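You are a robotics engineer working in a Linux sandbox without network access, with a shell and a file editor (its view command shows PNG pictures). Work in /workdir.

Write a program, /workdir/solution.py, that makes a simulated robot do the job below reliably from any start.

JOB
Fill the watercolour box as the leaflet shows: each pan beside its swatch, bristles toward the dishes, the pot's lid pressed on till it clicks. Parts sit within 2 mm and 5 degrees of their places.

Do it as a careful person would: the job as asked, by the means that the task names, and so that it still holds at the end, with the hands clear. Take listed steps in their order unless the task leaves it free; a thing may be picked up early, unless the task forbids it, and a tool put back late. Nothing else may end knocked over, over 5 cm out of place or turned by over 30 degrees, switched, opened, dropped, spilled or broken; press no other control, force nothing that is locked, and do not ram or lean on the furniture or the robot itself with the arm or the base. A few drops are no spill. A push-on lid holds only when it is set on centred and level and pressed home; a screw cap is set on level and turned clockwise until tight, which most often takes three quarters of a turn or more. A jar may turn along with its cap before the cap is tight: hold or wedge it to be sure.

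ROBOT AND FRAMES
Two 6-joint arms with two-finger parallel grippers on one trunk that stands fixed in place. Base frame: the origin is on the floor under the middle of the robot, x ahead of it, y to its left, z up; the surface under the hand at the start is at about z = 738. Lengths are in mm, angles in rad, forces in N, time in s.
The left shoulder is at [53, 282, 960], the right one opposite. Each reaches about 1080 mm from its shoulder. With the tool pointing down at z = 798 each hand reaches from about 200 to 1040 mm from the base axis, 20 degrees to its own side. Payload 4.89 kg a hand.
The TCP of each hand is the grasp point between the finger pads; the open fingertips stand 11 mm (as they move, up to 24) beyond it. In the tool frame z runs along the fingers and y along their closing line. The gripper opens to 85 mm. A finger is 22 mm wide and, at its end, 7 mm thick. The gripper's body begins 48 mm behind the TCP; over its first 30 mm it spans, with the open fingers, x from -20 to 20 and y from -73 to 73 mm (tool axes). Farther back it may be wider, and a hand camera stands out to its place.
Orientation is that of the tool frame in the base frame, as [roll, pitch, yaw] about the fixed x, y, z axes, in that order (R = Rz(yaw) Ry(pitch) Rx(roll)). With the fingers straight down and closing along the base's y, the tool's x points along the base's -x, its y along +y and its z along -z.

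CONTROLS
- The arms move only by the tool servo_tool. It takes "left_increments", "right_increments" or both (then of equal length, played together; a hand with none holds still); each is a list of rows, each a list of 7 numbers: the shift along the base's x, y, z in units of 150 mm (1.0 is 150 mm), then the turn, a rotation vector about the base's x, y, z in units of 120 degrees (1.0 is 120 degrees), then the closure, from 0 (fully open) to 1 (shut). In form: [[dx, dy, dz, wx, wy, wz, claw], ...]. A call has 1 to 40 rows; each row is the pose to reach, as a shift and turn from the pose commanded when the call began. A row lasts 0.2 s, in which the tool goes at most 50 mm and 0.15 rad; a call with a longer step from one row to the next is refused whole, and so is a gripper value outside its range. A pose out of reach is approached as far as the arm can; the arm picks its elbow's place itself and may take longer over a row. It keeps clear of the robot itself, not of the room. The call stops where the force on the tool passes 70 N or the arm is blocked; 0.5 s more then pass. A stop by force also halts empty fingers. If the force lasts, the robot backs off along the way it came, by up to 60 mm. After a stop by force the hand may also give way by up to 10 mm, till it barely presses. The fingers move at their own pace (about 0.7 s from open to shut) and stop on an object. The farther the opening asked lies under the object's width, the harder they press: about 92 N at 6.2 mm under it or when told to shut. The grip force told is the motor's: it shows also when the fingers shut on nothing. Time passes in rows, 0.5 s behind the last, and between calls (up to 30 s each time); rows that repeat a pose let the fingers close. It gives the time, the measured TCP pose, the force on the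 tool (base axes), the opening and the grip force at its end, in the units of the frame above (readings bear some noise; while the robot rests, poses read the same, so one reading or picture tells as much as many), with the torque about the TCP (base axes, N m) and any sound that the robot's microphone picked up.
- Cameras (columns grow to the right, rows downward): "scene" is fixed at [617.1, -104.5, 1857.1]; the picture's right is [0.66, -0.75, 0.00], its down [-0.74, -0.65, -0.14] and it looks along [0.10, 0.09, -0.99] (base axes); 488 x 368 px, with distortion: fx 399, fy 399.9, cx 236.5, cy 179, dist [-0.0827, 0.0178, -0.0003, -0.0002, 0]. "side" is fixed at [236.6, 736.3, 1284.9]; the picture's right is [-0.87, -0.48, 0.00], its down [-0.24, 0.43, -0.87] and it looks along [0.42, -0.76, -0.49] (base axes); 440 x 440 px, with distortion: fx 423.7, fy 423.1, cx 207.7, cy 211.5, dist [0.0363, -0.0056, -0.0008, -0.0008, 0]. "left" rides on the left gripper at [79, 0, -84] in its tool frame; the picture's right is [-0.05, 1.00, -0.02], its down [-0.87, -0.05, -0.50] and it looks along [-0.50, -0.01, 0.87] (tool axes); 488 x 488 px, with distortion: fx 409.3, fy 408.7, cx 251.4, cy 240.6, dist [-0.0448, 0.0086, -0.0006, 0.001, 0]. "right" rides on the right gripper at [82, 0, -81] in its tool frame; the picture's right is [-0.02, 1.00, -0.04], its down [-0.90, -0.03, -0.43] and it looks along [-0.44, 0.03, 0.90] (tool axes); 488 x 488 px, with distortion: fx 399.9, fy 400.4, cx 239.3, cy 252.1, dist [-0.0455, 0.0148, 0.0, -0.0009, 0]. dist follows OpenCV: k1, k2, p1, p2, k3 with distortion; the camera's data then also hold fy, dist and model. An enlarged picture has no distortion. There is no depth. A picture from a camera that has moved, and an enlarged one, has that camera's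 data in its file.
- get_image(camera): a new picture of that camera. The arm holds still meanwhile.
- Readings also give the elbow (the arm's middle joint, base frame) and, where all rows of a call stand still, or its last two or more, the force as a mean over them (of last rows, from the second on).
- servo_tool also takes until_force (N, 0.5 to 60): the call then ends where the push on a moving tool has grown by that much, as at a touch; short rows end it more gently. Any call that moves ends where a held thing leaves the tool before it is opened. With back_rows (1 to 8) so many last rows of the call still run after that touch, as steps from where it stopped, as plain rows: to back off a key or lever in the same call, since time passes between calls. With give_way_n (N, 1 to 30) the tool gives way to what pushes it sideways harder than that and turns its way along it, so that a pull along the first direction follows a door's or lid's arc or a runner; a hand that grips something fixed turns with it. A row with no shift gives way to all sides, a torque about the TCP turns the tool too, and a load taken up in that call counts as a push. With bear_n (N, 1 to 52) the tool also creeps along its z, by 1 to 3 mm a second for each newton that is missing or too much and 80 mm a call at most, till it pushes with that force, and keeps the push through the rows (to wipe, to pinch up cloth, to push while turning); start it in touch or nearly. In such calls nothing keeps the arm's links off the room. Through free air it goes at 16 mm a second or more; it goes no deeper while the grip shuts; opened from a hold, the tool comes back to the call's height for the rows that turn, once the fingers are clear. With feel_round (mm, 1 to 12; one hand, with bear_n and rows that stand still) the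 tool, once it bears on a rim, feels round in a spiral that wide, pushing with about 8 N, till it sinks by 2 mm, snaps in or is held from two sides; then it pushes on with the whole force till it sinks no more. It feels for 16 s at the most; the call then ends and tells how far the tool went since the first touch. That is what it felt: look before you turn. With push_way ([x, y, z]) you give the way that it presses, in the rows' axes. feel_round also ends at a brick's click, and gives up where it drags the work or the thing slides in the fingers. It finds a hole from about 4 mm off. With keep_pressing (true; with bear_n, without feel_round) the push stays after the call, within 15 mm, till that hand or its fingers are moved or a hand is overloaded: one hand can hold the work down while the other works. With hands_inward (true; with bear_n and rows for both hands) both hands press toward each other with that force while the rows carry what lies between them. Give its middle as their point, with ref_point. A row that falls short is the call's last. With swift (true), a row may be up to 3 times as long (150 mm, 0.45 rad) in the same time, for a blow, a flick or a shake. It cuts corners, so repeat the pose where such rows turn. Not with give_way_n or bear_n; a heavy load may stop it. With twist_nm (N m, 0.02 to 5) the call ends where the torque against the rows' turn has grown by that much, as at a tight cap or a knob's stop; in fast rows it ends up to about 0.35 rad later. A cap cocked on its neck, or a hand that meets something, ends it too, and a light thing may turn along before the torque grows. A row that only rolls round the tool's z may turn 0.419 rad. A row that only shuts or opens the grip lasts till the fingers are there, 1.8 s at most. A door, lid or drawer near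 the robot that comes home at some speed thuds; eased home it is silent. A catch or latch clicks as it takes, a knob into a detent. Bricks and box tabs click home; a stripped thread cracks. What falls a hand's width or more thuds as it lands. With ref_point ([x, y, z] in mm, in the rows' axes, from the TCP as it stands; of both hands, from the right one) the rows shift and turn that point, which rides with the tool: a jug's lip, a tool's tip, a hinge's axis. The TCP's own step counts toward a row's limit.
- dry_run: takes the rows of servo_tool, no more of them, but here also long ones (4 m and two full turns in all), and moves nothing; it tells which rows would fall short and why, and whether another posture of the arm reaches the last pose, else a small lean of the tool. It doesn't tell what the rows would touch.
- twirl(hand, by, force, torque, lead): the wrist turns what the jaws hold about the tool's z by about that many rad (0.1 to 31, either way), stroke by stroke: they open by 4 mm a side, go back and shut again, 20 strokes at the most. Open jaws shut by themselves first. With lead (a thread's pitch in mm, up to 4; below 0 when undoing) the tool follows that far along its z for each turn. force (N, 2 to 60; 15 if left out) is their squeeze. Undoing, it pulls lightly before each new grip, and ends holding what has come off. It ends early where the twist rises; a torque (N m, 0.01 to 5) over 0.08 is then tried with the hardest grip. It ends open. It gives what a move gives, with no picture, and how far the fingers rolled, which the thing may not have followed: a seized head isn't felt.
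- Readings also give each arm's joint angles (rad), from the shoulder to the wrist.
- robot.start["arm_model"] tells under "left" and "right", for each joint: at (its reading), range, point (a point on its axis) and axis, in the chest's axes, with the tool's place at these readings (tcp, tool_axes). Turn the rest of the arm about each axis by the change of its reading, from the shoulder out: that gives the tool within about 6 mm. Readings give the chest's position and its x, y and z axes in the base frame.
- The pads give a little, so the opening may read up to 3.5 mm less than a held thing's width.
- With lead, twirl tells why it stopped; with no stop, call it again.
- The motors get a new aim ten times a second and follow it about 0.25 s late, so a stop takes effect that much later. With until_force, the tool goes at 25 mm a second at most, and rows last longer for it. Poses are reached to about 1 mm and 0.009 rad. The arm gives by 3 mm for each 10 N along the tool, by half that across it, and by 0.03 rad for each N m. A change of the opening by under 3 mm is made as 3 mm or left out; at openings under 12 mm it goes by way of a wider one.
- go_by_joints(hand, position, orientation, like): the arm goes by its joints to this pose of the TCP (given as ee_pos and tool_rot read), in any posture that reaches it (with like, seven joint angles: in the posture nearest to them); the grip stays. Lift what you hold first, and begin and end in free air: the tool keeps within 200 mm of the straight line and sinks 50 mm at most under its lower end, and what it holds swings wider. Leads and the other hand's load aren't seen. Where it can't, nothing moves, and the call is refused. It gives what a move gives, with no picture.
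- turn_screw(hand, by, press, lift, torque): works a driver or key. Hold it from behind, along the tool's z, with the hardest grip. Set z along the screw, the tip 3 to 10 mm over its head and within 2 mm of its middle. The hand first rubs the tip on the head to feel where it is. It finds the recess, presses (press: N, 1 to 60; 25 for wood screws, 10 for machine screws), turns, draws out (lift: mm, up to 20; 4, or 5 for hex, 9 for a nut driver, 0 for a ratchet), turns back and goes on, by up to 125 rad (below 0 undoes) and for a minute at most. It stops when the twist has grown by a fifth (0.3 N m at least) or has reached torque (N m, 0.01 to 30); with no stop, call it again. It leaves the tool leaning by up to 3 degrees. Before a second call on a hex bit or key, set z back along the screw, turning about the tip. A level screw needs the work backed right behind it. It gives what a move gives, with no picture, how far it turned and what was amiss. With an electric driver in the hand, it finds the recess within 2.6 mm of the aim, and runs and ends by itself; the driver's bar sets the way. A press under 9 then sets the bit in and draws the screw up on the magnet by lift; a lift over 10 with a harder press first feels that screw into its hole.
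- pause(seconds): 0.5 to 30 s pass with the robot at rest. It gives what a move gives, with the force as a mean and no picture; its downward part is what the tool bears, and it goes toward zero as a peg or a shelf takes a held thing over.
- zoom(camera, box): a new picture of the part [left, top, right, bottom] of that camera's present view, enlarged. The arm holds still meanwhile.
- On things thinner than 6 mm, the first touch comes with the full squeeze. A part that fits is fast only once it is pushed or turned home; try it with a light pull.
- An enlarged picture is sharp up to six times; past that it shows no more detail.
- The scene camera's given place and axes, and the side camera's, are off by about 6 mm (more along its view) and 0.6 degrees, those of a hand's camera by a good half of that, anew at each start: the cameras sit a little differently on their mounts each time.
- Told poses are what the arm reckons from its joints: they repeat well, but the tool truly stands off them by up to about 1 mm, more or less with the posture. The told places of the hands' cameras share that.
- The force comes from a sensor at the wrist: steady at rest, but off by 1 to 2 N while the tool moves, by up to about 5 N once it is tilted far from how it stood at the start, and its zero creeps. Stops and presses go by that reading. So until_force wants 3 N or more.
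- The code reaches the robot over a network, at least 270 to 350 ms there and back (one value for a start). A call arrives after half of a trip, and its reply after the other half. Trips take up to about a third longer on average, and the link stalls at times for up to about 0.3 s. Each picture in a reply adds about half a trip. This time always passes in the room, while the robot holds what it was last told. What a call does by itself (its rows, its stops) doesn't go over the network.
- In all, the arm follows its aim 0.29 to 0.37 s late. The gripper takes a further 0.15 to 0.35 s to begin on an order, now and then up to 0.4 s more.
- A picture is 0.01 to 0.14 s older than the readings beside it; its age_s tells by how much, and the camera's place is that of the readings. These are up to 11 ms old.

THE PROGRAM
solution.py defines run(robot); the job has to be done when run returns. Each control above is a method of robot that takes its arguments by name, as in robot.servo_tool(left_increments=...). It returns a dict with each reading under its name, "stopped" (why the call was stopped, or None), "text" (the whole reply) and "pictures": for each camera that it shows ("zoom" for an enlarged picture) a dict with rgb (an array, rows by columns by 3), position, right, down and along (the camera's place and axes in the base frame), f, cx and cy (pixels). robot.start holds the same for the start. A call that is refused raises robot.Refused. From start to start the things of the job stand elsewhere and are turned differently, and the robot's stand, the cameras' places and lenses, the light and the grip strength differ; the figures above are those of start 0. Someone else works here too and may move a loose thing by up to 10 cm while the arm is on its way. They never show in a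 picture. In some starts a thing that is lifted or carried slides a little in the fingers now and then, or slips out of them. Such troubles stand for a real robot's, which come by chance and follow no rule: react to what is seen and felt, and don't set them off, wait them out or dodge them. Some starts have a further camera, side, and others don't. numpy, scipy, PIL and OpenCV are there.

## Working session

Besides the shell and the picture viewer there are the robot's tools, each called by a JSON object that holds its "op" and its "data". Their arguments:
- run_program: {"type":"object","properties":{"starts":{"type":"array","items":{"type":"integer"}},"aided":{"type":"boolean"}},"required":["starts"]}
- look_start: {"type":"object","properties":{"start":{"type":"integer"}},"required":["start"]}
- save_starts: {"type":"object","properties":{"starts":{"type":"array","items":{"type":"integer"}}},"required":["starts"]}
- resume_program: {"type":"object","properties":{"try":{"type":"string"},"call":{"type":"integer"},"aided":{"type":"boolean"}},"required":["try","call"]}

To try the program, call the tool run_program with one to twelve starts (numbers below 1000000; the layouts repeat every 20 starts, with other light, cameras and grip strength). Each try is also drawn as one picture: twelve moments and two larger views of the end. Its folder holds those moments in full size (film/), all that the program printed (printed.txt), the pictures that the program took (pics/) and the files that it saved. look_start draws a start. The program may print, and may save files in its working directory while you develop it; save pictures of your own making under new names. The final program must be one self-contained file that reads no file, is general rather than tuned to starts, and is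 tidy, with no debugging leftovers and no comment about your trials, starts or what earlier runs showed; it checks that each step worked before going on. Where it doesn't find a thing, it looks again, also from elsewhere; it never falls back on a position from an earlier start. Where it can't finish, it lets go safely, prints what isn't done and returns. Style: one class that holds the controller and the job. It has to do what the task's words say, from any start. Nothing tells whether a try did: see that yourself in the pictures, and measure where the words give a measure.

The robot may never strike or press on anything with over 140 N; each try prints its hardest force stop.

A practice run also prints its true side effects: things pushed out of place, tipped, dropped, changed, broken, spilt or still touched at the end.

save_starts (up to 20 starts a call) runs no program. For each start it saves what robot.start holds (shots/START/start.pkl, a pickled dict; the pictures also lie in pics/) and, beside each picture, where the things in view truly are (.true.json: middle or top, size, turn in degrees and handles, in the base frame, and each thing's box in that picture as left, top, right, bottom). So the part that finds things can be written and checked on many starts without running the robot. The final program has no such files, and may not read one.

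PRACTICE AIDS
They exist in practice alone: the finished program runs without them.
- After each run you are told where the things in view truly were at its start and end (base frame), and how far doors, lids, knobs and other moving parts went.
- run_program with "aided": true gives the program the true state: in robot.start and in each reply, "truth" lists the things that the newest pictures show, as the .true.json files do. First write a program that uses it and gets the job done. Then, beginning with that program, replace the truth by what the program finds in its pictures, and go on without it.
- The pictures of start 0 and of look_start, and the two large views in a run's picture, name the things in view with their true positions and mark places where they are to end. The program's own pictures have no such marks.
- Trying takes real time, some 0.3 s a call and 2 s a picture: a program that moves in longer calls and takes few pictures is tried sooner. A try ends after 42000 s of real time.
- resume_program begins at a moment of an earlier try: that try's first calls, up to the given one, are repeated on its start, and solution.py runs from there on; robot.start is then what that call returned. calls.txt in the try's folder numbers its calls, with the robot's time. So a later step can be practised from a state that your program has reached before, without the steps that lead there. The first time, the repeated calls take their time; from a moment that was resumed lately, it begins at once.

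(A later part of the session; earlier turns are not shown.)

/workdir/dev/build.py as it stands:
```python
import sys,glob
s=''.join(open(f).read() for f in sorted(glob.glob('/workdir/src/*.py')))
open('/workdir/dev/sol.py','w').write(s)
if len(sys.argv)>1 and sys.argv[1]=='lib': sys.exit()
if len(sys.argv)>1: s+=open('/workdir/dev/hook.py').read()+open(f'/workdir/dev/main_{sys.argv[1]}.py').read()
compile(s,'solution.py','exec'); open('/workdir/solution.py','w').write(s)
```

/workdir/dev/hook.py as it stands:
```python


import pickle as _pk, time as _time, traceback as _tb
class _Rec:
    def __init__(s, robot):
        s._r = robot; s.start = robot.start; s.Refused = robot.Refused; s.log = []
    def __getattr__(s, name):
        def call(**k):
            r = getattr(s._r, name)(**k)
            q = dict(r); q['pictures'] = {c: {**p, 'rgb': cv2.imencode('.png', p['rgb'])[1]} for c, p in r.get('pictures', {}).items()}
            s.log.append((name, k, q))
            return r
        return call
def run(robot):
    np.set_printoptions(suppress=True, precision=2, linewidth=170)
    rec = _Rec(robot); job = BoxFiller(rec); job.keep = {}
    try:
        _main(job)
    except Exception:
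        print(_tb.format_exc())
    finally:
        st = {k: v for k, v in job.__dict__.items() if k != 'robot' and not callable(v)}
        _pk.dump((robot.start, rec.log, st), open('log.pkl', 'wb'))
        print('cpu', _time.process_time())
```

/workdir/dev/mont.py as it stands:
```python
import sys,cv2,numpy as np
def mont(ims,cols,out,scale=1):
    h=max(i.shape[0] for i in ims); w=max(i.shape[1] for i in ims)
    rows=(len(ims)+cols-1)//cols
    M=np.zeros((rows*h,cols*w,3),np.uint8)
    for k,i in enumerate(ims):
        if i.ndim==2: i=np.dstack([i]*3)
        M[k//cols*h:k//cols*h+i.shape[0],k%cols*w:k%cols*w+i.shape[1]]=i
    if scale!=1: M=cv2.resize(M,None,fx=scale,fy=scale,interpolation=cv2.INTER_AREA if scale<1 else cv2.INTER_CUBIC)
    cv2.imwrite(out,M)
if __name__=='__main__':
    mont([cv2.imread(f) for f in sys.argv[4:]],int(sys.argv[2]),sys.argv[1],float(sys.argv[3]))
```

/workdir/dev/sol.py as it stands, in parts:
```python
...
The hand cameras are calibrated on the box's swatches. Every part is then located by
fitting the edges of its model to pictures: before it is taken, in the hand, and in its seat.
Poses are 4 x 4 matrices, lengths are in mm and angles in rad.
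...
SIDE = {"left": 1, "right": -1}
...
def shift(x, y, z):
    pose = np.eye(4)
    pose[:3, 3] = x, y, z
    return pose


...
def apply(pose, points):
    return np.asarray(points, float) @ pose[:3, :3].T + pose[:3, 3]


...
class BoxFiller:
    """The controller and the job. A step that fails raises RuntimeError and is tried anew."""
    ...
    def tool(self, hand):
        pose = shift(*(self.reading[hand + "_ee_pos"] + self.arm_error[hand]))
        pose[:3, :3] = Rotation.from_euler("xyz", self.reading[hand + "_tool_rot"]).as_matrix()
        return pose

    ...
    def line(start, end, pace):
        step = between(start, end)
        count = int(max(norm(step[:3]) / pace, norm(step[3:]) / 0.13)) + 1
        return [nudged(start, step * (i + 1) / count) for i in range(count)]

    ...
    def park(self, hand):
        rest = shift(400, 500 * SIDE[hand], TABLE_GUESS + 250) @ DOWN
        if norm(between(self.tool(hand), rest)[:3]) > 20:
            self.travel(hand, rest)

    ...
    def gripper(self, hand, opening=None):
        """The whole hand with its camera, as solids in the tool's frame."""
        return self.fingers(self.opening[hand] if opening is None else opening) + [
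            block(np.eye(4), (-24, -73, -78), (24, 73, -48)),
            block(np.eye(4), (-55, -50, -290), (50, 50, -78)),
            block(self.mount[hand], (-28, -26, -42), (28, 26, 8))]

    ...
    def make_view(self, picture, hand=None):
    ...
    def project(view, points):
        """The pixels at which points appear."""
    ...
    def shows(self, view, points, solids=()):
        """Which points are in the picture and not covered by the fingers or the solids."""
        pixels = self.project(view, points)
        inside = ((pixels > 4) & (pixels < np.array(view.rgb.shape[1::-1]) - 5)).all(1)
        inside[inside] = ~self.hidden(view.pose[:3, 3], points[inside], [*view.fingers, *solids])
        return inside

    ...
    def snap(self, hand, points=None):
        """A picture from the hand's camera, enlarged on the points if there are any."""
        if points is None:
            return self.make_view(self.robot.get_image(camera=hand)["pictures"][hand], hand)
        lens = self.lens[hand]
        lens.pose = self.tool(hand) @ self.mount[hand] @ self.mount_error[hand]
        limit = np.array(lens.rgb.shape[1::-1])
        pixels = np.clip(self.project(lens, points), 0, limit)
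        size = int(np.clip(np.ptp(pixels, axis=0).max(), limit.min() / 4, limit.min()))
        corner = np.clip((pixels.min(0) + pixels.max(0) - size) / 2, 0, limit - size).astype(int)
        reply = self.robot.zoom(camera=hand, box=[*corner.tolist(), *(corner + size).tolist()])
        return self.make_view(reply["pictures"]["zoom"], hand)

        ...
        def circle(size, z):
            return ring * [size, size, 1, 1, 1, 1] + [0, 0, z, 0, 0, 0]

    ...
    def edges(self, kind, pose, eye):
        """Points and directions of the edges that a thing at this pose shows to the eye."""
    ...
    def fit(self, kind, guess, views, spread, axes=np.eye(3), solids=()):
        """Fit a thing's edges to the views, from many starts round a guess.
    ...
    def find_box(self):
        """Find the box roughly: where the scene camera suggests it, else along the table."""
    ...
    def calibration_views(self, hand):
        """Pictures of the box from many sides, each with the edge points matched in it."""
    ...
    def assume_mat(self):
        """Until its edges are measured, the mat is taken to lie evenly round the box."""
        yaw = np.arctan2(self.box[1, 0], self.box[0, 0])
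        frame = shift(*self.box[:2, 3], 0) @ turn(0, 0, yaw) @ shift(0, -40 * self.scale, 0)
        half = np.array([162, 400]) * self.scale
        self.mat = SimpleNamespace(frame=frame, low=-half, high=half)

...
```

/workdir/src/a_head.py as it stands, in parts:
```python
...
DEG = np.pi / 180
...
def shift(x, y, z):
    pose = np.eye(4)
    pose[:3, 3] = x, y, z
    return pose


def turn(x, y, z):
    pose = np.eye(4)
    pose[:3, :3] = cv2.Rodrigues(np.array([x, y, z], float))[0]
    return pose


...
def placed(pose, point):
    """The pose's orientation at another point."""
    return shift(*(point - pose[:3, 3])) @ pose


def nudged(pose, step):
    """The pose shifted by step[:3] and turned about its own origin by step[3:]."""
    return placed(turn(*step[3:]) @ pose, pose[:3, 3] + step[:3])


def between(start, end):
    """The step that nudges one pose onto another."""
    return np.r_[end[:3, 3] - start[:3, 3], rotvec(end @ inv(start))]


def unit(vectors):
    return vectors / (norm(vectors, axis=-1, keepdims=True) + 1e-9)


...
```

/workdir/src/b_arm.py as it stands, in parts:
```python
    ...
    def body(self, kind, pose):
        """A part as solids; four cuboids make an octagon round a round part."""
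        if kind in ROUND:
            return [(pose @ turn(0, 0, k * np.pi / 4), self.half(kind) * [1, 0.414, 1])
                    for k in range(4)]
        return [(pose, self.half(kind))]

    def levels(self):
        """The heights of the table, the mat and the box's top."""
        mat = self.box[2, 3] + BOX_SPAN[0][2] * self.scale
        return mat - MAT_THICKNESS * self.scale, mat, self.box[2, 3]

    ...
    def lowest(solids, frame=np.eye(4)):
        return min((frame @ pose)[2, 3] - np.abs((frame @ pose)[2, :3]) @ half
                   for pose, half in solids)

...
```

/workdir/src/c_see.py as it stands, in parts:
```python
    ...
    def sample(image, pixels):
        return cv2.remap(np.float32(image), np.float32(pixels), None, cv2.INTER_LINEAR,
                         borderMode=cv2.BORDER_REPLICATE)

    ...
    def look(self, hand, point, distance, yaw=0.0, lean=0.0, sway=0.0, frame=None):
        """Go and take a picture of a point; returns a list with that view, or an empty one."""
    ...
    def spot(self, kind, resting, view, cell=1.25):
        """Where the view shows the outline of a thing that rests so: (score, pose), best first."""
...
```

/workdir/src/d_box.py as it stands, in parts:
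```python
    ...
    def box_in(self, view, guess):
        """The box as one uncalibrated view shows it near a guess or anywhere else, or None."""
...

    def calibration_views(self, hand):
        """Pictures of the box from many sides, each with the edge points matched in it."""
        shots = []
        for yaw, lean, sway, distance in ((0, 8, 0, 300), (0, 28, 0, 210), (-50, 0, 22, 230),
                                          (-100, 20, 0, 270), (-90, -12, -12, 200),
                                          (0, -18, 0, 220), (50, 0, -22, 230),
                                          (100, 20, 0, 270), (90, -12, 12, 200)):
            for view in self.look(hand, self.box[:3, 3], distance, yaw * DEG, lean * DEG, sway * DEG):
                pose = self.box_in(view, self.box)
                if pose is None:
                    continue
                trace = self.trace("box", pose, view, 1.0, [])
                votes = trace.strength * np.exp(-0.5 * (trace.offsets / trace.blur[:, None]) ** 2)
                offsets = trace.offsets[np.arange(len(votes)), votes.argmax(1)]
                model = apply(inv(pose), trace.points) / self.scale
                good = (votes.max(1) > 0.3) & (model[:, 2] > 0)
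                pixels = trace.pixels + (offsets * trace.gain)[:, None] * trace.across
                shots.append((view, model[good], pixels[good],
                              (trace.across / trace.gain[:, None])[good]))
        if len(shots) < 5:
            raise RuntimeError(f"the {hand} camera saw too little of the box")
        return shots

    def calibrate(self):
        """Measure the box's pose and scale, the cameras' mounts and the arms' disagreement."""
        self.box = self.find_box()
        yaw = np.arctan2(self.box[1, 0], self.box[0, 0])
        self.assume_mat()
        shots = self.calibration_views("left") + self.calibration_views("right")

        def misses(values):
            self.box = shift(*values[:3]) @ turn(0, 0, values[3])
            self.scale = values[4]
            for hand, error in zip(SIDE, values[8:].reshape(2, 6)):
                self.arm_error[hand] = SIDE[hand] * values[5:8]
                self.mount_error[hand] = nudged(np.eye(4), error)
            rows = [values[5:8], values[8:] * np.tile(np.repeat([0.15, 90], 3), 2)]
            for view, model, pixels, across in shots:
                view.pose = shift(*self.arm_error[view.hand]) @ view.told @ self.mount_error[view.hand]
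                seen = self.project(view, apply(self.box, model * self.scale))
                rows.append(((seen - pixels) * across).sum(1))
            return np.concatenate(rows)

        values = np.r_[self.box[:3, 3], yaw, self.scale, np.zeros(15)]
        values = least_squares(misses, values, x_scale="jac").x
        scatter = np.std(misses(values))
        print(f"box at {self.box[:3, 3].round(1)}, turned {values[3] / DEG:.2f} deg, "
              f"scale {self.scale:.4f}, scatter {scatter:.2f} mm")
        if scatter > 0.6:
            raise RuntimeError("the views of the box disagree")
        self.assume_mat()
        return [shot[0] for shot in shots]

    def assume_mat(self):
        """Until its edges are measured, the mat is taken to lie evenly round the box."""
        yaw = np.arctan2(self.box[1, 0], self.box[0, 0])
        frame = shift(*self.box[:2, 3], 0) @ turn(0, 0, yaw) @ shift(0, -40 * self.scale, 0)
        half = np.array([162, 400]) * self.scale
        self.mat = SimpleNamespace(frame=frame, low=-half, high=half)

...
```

View /workdir/runs/008_start1/film.png

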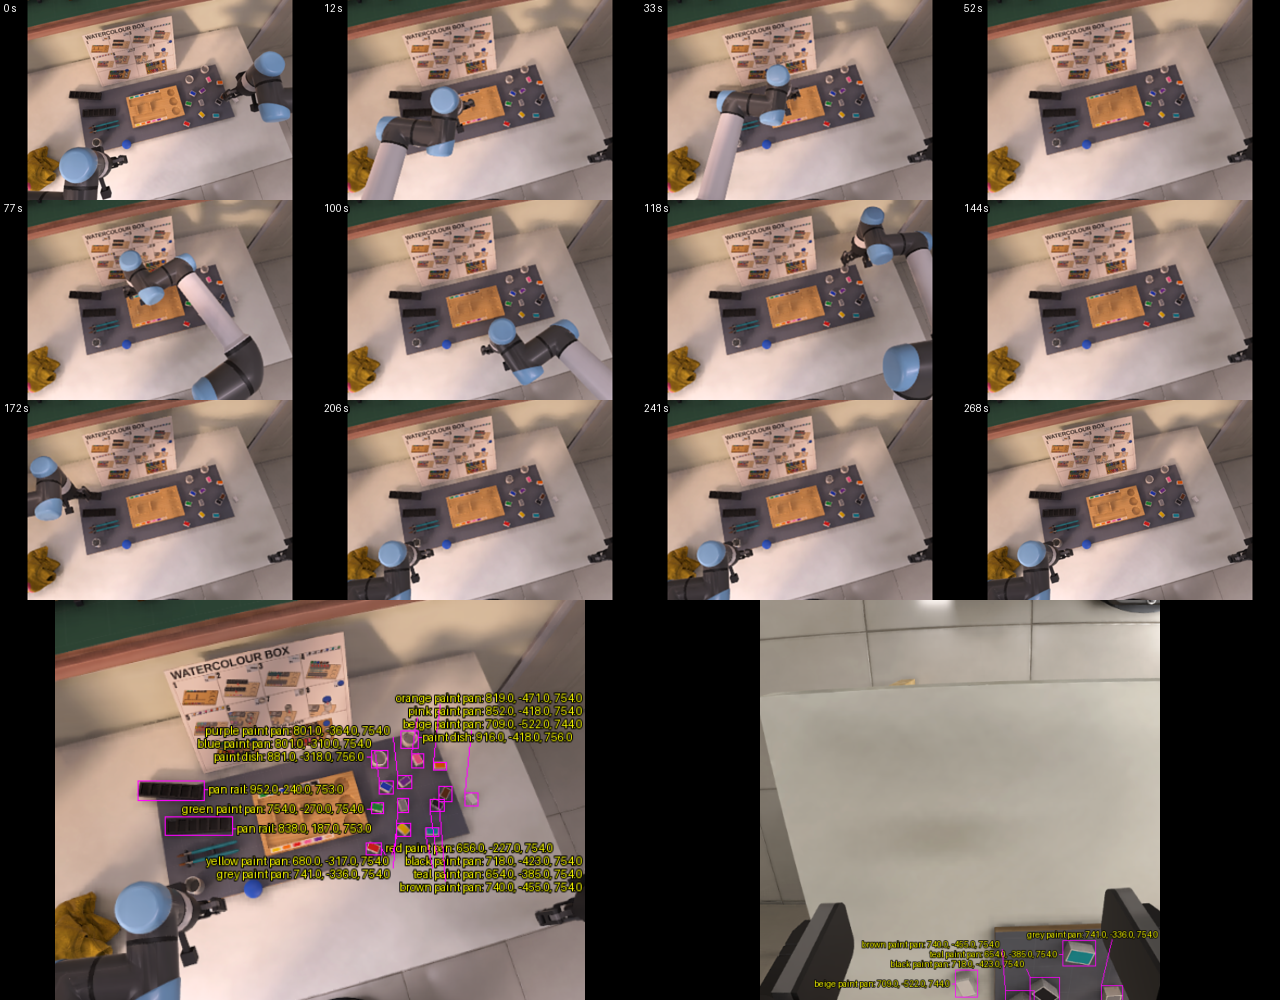

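View /workdir/runs/008_start1/pics/142_zoom.png

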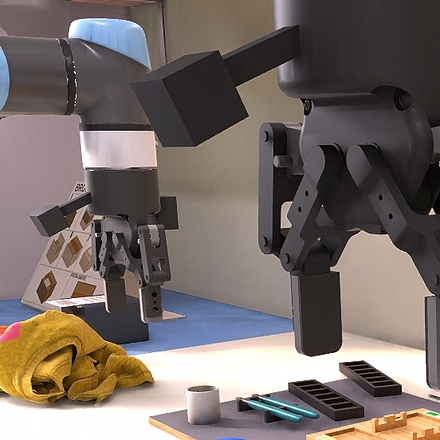

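```bash
cd /workdir && cat > dev/off.py <<'EOF'
"""offline helpers: load a run's log, rebuild a job, draw overlays"""
import sys, pickle, importlib, subprocess, cv2, numpy as np, json, glob, time
sys.path.insert(0,'/workdir/dev')
subprocess.run([sys.executable,'/workdir/dev/build.py','lib'],check=True)
import sol
from sol import *
from mont import mont
np.set_printoptions(suppress=True, precision=2, linewidth=170)
def dec(q):
    q=dict(q); q['pictures']={c:{**p,'rgb':cv2.imdecode(p['rgb'],1)} for c,p in q.get('pictures',{}).items()}
    return q
class Fake:
    class Refused(Exception): pass
    def __init__(s,start,log): s.start=start; s.log=log; s.i=0
    def __getattr__(s,name):
        def call(**k):
            n,kk,q=s.log[s.i]; s.i+=1
            assert n==name,(n,name,s.i)
            return dec(q)
        return call
def load(run,state=True):
    f=glob.glob(f'/workdir/runs/{run}*/log.pkl')[0]
    start,log,st=pickle.load(open(f,'rb'))
    j=BoxFiller(Fake(start,log))
    if state: j.__dict__.update(st)
    return j,log
def views_of(j,log):
    """(call number, view) for every hand picture, with the job's present calibration"""
    out=[]; keep=j.reading; j.reading=j.robot.start
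    for i,(n,k,q) in enumerate(log):
        if 'left_ee_pos' in q: j.reading=q
        if n in('get_image','zoom') and k['camera'] in SIDE:
            v=j.make_view(list(dec(q)['pictures'].values())[0],k['camera']); v.call=i+1; v.zoom=n=='zoom'; v.reading=j.reading; v.tool=j.tool(k['camera']); out.append(v)
    j.reading=keep
    return out
def draw(j,view,things,up=2,solids=(),crop=None):
    im=cv2.resize(view.rgb[...,::-1],None,fx=up,fy=up,interpolation=cv2.INTER_CUBIC); allp=[]
    for t in things:
        kind,pose=t[:2]; col=t[2] if len(t)>2 else (0,255,0)
        p,_=j.edges(kind,pose,view.pose[:3,3]); s=j.shows(view,p,solids)
        px=(j.project(view,p[s])+.5)*up-.5; allp+=list(px)
        for u,v in px: cv2.circle(im,(int(u*16),int(v*16)),12,col,-1,cv2.LINE_AA,4)
    if crop and allp:
        c=(np.min(allp,0)+np.max(allp,0))/2; im=cv2.getRectSubPix(im,(crop,crop),tuple(np.round(c)+.5))
    return im
def drawsolids(j,view,solids,im,up=1,col=(0,255,255)):
    for pose,half in solids:
        c=apply(pose,np.array(list(product((-1,1),repeat=3)))*half); px=(j.project(view,c)+.5)*up-.5
        for a in range(8):
            for b in (1,2,4):
                if not a&b: cv2.line(im,tuple(px[a].astype(int)),tuple(px[a|b].astype(int)),col,1)
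    return im
def rpy(T): return np.r_[T[:3,3],Rotation.from_matrix(T[:3,:3]).as_euler('xyz',degrees=True)]
EOF
cat > /tmp/t1.py <<'EOF'
import sys; sys.path.insert(0,'/workdir/dev')
from off import *
j,log=load('008')
q=dec(log[141][2]); j.reading=log[140][2]
v=j.make_view(q['pictures']['zoom'])
im=cv2.resize(v.rgb[...,::-1],None,fx=2,fy=2)
T=j.tool('left'); drawsolids(j,v,[(T@p,h) for p,h in j.gripper('left',85)],im,2)
cv2.imwrite('v/a.png',im)
# calibration replay
j,log=load('008',False)
for h in SIDE: j.park(h)
j.box=j.find_box(); print(rpy(j.box)); j.assume_mat()
shots=j.calibration_views('left')+j.calibration_views('right')
pickle.dump(shots,open('/tmp/shots.pkl','wb'))
j2,_=load('008')
for view,model,pixels,across in shots:
    view.pose = shift(*j2.arm_error[view.hand]) @ view.told @ j2.mount_error[view.hand]
    r=((j.project(view,apply(j2.box,model*j2.scale))-pixels)*across).sum(1)
    print(view.hand,len(r),r.std().round(2),np.abs(r).max().round(2), rpy(j2.fit('box',j2.box,[view],[2,2,2,.003,.003,.01]).pose)-rpy(j2.box))
EOF
python /tmp/t1.py
```

```text
Traceback (most recent call last):
  File "/tmp/t1.py", line 5, in <module>
    v=j.make_view(q['pictures']['zoom'])
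                  ~~~~~~~~~~~~~^^^^^^^^
KeyError: 'zoom'
```

```bash
cd /workdir && sed -i "s/q=dec(log\[141\]\[2\]); j.reading=log\[140\]\[2\]/i=[k for k,l in enumerate(log) if l[0]=='zoom'][0]; print(i); q=dec(log[i][2]); j.reading=log[i-1][2]/" /tmp/t1.py && python /tmp/t1.py; head -12 runs/008_start1/calls.txt | cut -c1-150
```

```text
116
[780.95 -62.76 767.6    0.19   0.12  -1.72]
left 273 0.29 0.95 [-0.14  0.14 -0.06 -0.02 -0.   -0.02]
left 278 0.29 0.84 [ 0.04  0.11 -0.23 -0.06  0.01 -0.05]
left 244 0.19 0.69 [-0.    0.02 -0.13 -0.02 -0.02 -0.04]
left 284 0.25 0.7 [ 0.02 -0.06  0.02 -0.04  0.08 -0.05]
left 278 0.18 0.58 [-0.04  0.06 -0.02  0.03  0.09 -0.01]
left 278 0.27 0.81 [ 0.13  0.05  0.21 -0.01 -0.01  0.01]
left 273 0.24 0.84 [-0.08 -0.17  0.23  0.08  0.05  0.02]
left 276 0.23 0.82 [-0.03  0.28 -0.13 -0.01  0.01 -0.02]
left 286 0.16 0.55 [ 0.01  0.04  0.01  0.04 -0.02 -0.  ]
right 272 0.35 1.12 [-0.    0.61 -0.14 -0.03  0.06 -0.01]
right 267 0.37 0.8 [ 0.48  0.37 -0.23 -0.06  0.1   0.01]
right 282 0.21 0.61 [-0.07  0.13  0.14  0.06  0.02  0.02]
right 285 0.33 0.83 [-0.34  0.27 -0.    0.09 -0.03  0.01]
right 284 0.27 0.7 [-0.08  0.03  0.28  0.23  0.07 -0.03]
right 300 0.31 0.98 [ 0.17  0.51  0.    0.01  0.04 -0.01]
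right 257 0.4 1.02 [ 0.36  0.55 -0.2  -0.08  0.06 -0.05]
right 281 0.28 0.98 [-0.17  0.24  0.08 -0.12 -0.04 -0.06]
right 171 2.19 6.42 [-0.09  0.54  0.64 -0.07  0.02  0.09]
1 3.3 s servo_tool
2 6.2 s servo_tool
3 6.5 s get_image
4 11.3 s servo_tool
5 11.6 s get_image
6 13.7 s servo_tool
7 14.0 s get_image
8 17.1 s servo_tool
9 17.4 s get_image
10 20.9 s servo_tool
11 21.2 s get_image
12 24.9 s servo_tool
```

View /workdir/v/a.png

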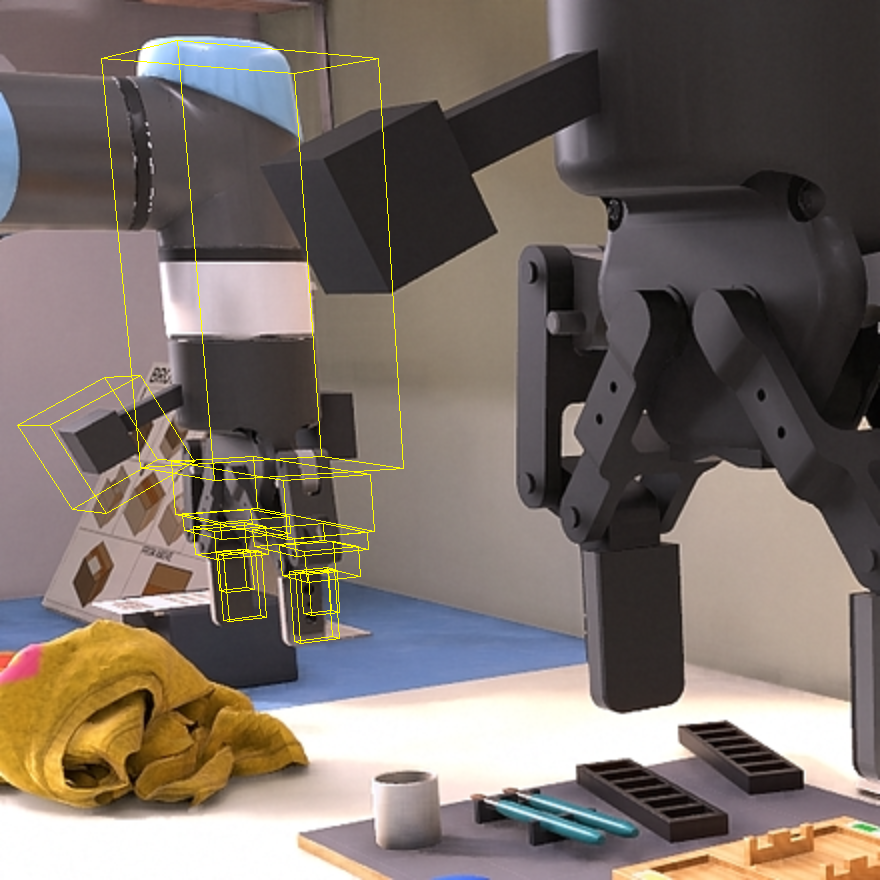

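```bash
cd /workdir && python - <<'EOF'
import re
s=open('src/d_box.py').read()
a=s.index('    def calibration_views'); b=s.index('    def assume_mat')
new='''    def tour(self, hand):
        """Pictures of the box from many sides."""
        views = []
        for yaw, lean, sway, distance in ((0, 8, 0, 300), (0, 28, 0, 210), (-50, 0, 22, 230),
                                          (-100, 20, 0, 270), (-90, -12, -12, 200),
                                          (0, -18, 0, 220), (50, 0, -22, 230),
                                          (100, 20, 0, 270), (90, -12, 12, 200)):
            views += self.look(hand, self.box[:3, 3], distance, yaw * DEG, lean * DEG, sway * DEG)
        return views

    def swatch_points(self, view, pose):
        """Points on the swatches' edges, the pixels that show them and the way across each."""
        trace = self.trace("box", pose, view, 1.0, [])
        votes = trace.strength * np.exp(-0.5 * (trace.offsets / trace.blur[:, None]) ** 2)
        offsets = trace.offsets[np.arange(len(votes)), votes.argmax(1)]
        model = apply(inv(pose), trace.points) / self.scale
        good = (votes.max(1) > 0.3) & (model[:, 2] > 0)
        pixels = trace.pixels + (offsets * trace.gain)[:, None] * trace.across
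        return view, model[good], pixels[good], (trace.across / trace.gain[:, None])[good]

    def calibrate(self):
        """Measure the box's pose and scale, the cameras' mounts and the arms' disagreement."""
        def misses(values):
            self.box = shift(*values[:3]) @ turn(0, 0, values[3])
            self.scale = values[4]
            for hand, error in zip(SIDE, values[8:].reshape(2, 6)):
                self.arm_error[hand] = SIDE[hand] * values[5:8]
                self.mount_error[hand] = nudged(np.eye(4), error)
            for view in views:
                view.pose = shift(*self.arm_error[view.hand]) @ view.told @ self.mount_error[view.hand]
            rows = [0.3 * values[5:8], values[8:] * np.tile(np.repeat([0.05, 30], 3), 2)]
            for view, model, pixels, across in shots:
                seen = self.project(view, apply(self.box, model * self.scale))
                rows.append(((seen - pixels) * across).sum(1))
            return np.concatenate(rows)

        self.box = self.find_box()
        self.assume_mat()
        views = self.tour("left") + self.tour("right")
        poses = [self.box_in(view, self.box) for view in views]
        values = np.r_[self.box[:3, 3], heading(self.box), self.scale, np.zeros(15)]
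        for _ in range(2):
            shots = [self.swatch_points(*pair) for pair in zip(views, poses) if pair[1] is not None]
            if min(sum(shot[0].hand == hand for shot in shots) for hand in SIDE) < 5:
                raise RuntimeError("the cameras saw too little of the box")
            values = least_squares(misses, values, x_scale="jac", loss="soft_l1", f_scale=0.3).x
            scatter = np.std(misses(values))
            fits = [self.fit("box", self.box, [view], [1, 1, 1, 0.003, 0.003, 0.005]) for view in views]
            poses = [found.pose if found.support > 0.6 else None for found in fits]
        if scatter > 0.5:
            raise RuntimeError("the views of the box disagree")
        print(f"box at {self.box[:3, 3].round(1)}, turned {values[3] / DEG:.2f} deg, "
              f"scale {self.scale:.4f}, scatter {scatter:.2f} mm")
        self.assume_mat()
        return views

'''
s=s[:a]+new+s[b:]
s=s.replace('''        yaw = np.arctan2(self.box[1, 0], self.box[0, 0])
        frame = shift(*self.box[:2, 3], 0) @ turn(0, 0, yaw) @ shift(0, -40 * self.scale, 0)
''','''        frame = placed(self.box, apply(self.box, [0, -40 * self.scale, 0]) * [1, 1, 0])
''').replace("                    return pose\n        raise","                    return levelled(pose)\n        raise")
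open('src/d_box.py','w').write(s)
s=open('src/a_head.py').read()
s=s.replace('''def unit(vectors):''','''def heading(pose):
    return np.arctan2(pose[1, 0] - pose[0, 1], pose[0, 0] + pose[1, 1])


def levelled(pose):
    return shift(*pose[:3, 3]) @ turn(0, 0, heading(pose))


def unit(vectors):''')
open('src/a_head.py','w').write(s)
EOF
cat > /tmp/t1.py <<'EOF'
import sys; sys.path.insert(0,'/workdir/dev')
from off import *
j,log=load('008',False)
for h in SIDE: j.park(h)
t=time.time(); views=j.calibrate(); print(time.time()-t)
print(j.arm_error, [between(np.eye(4), j.mount_error[h])*[1,1,1,57,57,57] for h in SIDE])
for view in views:
    f=j.fit('box',j.box,[view],[2,2,2,.003,.003,.01]); print(view.hand,round(f.support,2),rpy(f.pose)-rpy(j.box))
pickle.dump({k:v for k,v in j.__dict__.items() if k!='robot'},open('dev/cal008.pkl','wb'))
vs=views_of(j,log)
mont([v.rgb[...,::-1] for v in vs[19:37]],6,'v/a.png',.6)
mont([v.rgb[...,::-1] for v in vs[37:]],6,'v/b.png',.6)
EOF
python /tmp/t1.py
```

```text
box at [790.3 -60.8 763.7], turned -1.39 deg, scale 0.9648, scatter 0.24 mm
3.528132677078247
{'left': array([-0.1 , -0.16,  0.15]), 'right': array([ 0.1 ,  0.16, -0.15])} [array([ 3.73,  4.42,  6.5 , -0.16, -0.03, -0.36]), array([ 3.97, -1.39,  2.76, -0.05, -0.27, -0.11])]
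left 0.75 [-0.19  0.12  0.03 -0.01 -0.01 -0.02]
left 0.76 [ 0.05  0.1  -0.24 -0.04 -0.01 -0.04]
left 0.72 [-0.01  0.02 -0.13 -0.02 -0.01 -0.03]
left 0.77 [ 0.01 -0.04  0.08 -0.03  0.07 -0.04]
left 0.87 [-0.03  0.02 -0.05  0.02  0.09 -0.01]
left 0.77 [ 0.12  0.03  0.21 -0.01 -0.01  0.01]
left 0.8 [-0.08 -0.2   0.26  0.08  0.04  0.03]
left 0.71 [-0.04  0.25 -0.05 -0.    0.   -0.02]
left 0.85 [-0.    0.04 -0.03  0.05 -0.01  0.  ]
right 0.71 [-0.01  0.27  0.1  -0.01 -0.    0.01]
right 0.75 [ 0.18  0.05 -0.44 -0.06 -0.04 -0.02]
right 0.83 [-0.07 -0.03  0.13 -0.    0.    0.01]
right 0.76 [-0.15 -0.02  0.04 -0.02 -0.01 -0.04]
right 0.85 [ 0.07  0.02 -0.08  0.04  0.05  0.02]
right 0.84 [-0.02  0.17 -0.02  0.02 -0.02  0.01]
right 0.76 [ 0.24 -0.01 -0.21  0.    0.03  0.02]
right 0.7 [-0.07 -0.26 -0.05 -0.03  0.    0.  ]
right 0.83 [-0.05 -0.13  0.35  0.02  0.03  0.06]
```

View /workdir/v/a.png

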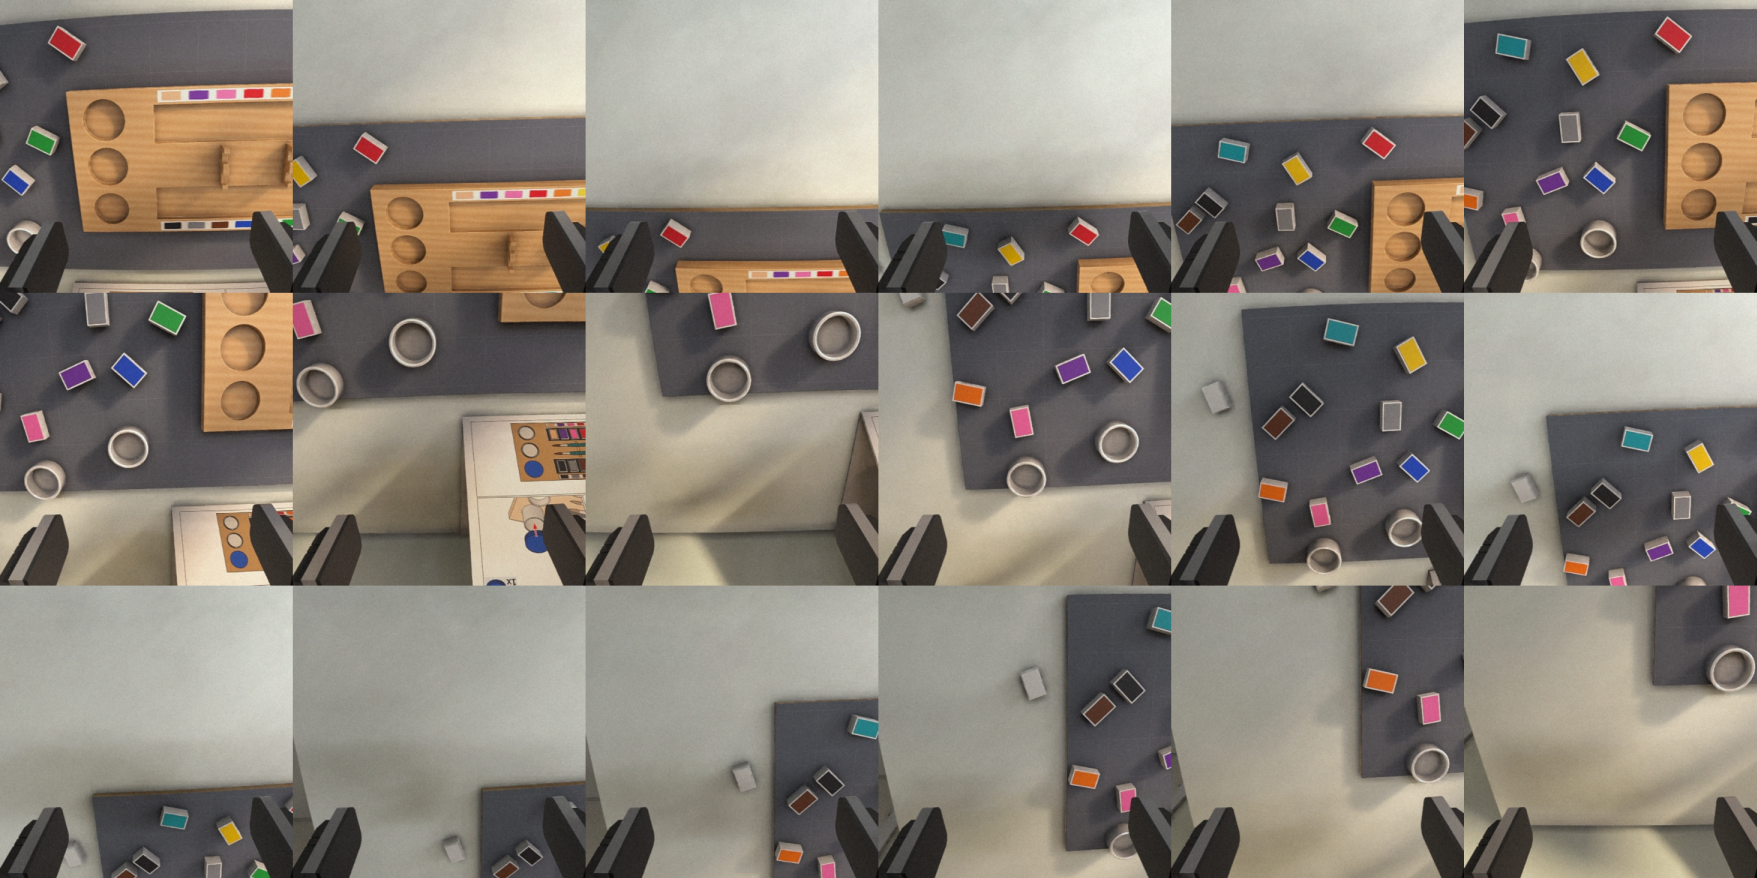

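View /workdir/v/b.png

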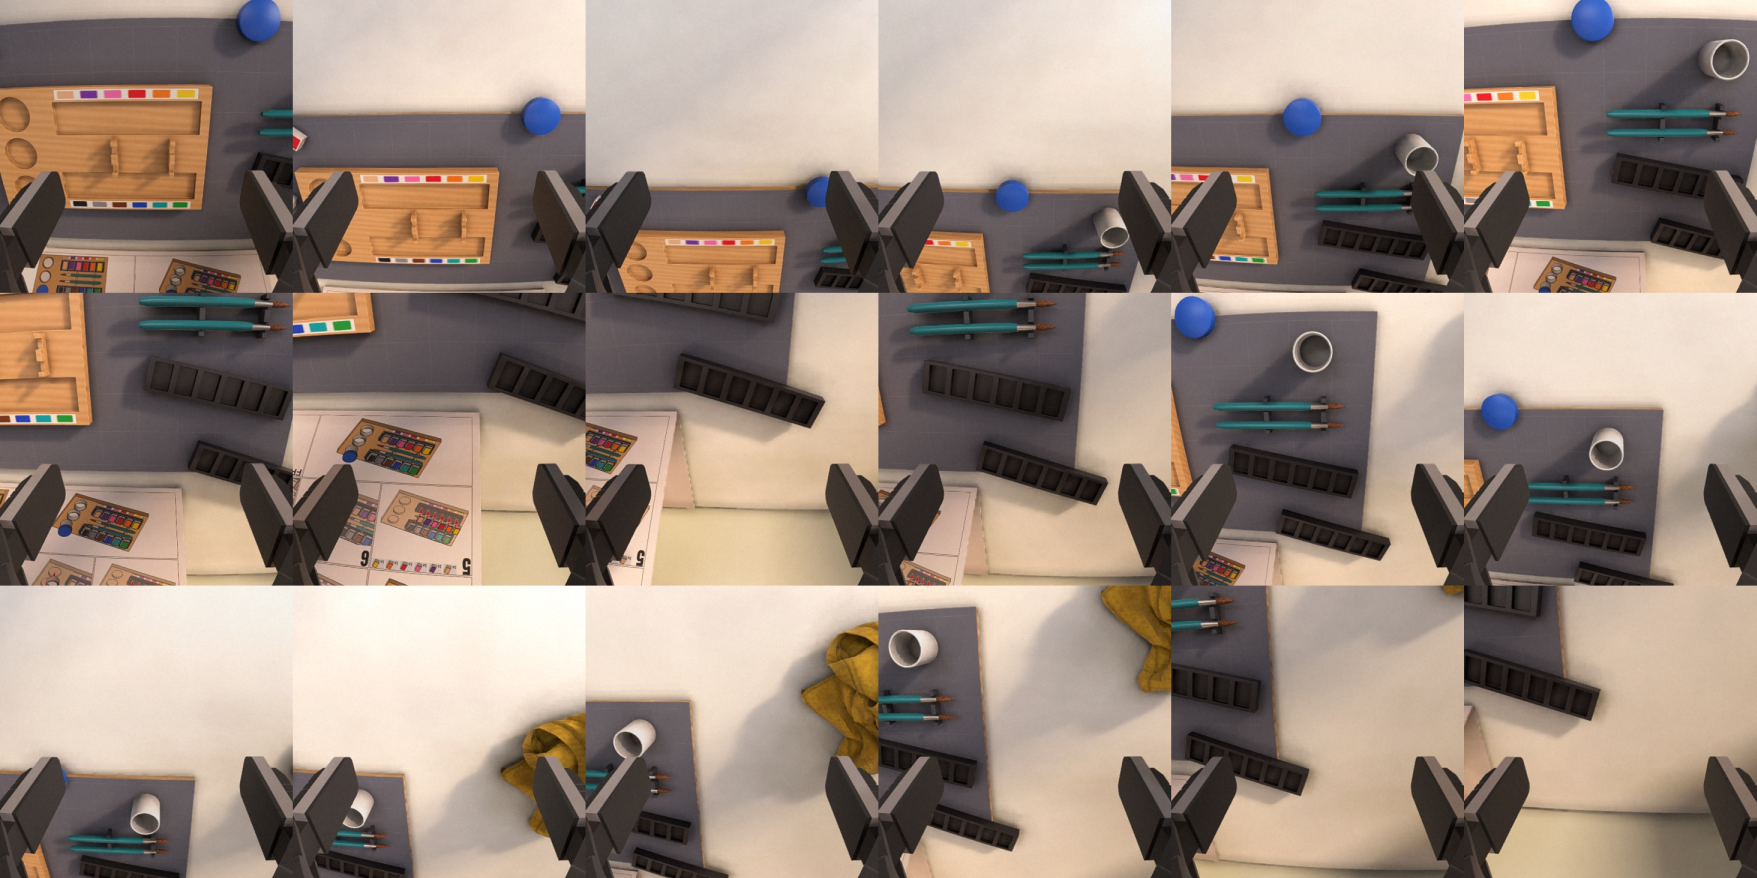

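```bash
cd /workdir && cat > /tmp/t2.py <<'EOF'
import sys; sys.path.insert(0,'/workdir/dev')
from off import *
j,log=load('008',False); j.__dict__.update(pickle.load(open('dev/cal008.pkl','rb')))
vs=views_of(j,log); sw=vs[19:]
# mat edges
offsets=np.arange(-30,30.1,.5)
for axis,bound in product((0,1),(j.mat.low,j.mat.high)):
    grid=np.zeros((40,len(offsets),3))+[0,0,j.levels()[1]]
    grid[...,axis]=bound[axis]+offsets; grid[...,1-axis]=np.linspace(j.mat.low[1-axis],j.mat.high[1-axis],40)[:,None]*.9
    P=apply(j.mat.frame,grid); pr=[]
    for v in sw:
        seen=j.shows(v,P.reshape(-1,3)).reshape(40,-1).all(1)
        if seen.any():
            sl=norm(np.gradient(j.sample(v.rgb,j.project(v,P[seen])),axis=1),axis=2); pr+=list(sl/(sl.max(1,keepdims=True)+v.faint))
    m=np.mean(pr,0); o=offsets[m.argmax()]; print(axis,bound[axis],o,(bound[axis]+o)/j.scale,m.max().round(2),len(pr))
table,mat,top=j.levels(); print(j.levels())
for kind,cell,tr in (('rail',2.5,(0,0,0)),('brush',1.8,(0,0,0)),('pan',1.25,(0,0,0)),('pan',1.25,(np.pi/2,0,0)),('dish',1.25,(0,0,0)),('pot',1.25,(0,0,0)),('lid',1.25,(0,0,0))):
    t=time.time(); R=turn(*tr); R=shift(0,0,mat-3-j.lowest(j.body(kind,R))+(9 if kind=='brush' else 0))@R
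    hits=sorted([(s,p,i) for i,v in enumerate(sw) for s,p in j.spot(kind,R,v,cell)],key=lambda h:-h[0])
    u=[]
    for h in hits:
        if all(norm(h[1][:3,3]-g[1][:3,3])>12 for g in u): u.append(h)
    print(kind,len(hits),round(time.time()-t,1),[(round(s,2),*p[:2,3].round().astype(int).tolist()) for s,p,i in u[:22 if kind=='pan' else 6]])
EOF
python /tmp/t2.py 2>&1 | sed 's/np.float64//g'
```

```text
0 -156.2948980540344 1.5 -160.44524675452945 0.39 185
0 156.2948980540344 -3.0 158.89049350905887 0.3 198
1 -385.91332852848 -1.5 -401.5547532454706 0.46 252
1 385.91332852848 1.5 401.5547532454706 0.64 259
((736.6537677050351), (746.3016009182471), (763.6677007020287))
rail 431 1.1 [((0.43), 840, 188), ((0.34), 952, 239), ((0.34), 834, 160), ((0.33), 844, 216), ((0.31), 944, 216), ((0.29), 827, 136)]
brush 2586 5.4 [((0.52), 750, 178), ((0.49), 1135, -373), ((0.47), 750, 156), ((0.46), 1142, 276), ((0.46), 770, 137), ((0.45), 1130, -582)]
pan 3759 4.9 [((0.6), 682, -317), ((0.59), 822, -468), ((0.53), 705, -517), ((0.51), 800, -309), ((0.5), 658, -228), ((0.5), 657, -383), ((0.48), 853, -420), ((0.47), 741, -456), ((0.47), 804, -365), ((0.47), 756, -272), ((0.46), 743, -337), ((0.45), 718, -423), ((0.44), 823, 122), ((0.43), 841, -228), ((0.42), 834, 175), ((0.42), 717, -52), ((0.42), 717, -14), ((0.42), 841, 201), ((0.42), 830, 148), ((0.42), 718, 3), ((0.42), 716, -69), ((0.42), 758, 146)]
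pan 5177 7.9 [((0.62), 754, 146), ((0.61), 756, 182), ((0.59), 715, -124), ((0.56), 719, 9), ((0.56), 754, 117), ((0.55), 716, -69), ((0.54), 756, 196), ((0.54), 802, -464), ((0.5), 696, -218), ((0.5), 825, 264), ((0.5), 704, 29), ((0.49), 868, -20), ((0.49), 742, 202), ((0.48), 869, 3), ((0.48), 867, -46), ((0.47), 644, -217), ((0.47), 940, -107), ((0.47), 701, -72), ((0.47), 741, 2), ((0.47), 831, 1), ((0.46), 865, -100), ((0.46), 742, 133)]
dish 549 0.8 [((0.46), 686, 233), ((0.46), 710, 221), ((0.46), 882, -318), ((0.46), 698, 221), ((0.45), 688, 208), ((0.44), 916, -418)]
pot 585 0.8 [((0.47), 688, 222), ((0.46), 825, -194), ((0.46), 866, -316), ((0.45), 879, -315), ((0.44), 910, -418), ((0.43), 906, -402)]
lid 790 0.9 [((0.66), 641, 88), ((0.61), 884, -314), ((0.57), 786, -196), ((0.55), 736, -198), ((0.54), 918, -417), ((0.49), 688, 221)]
```

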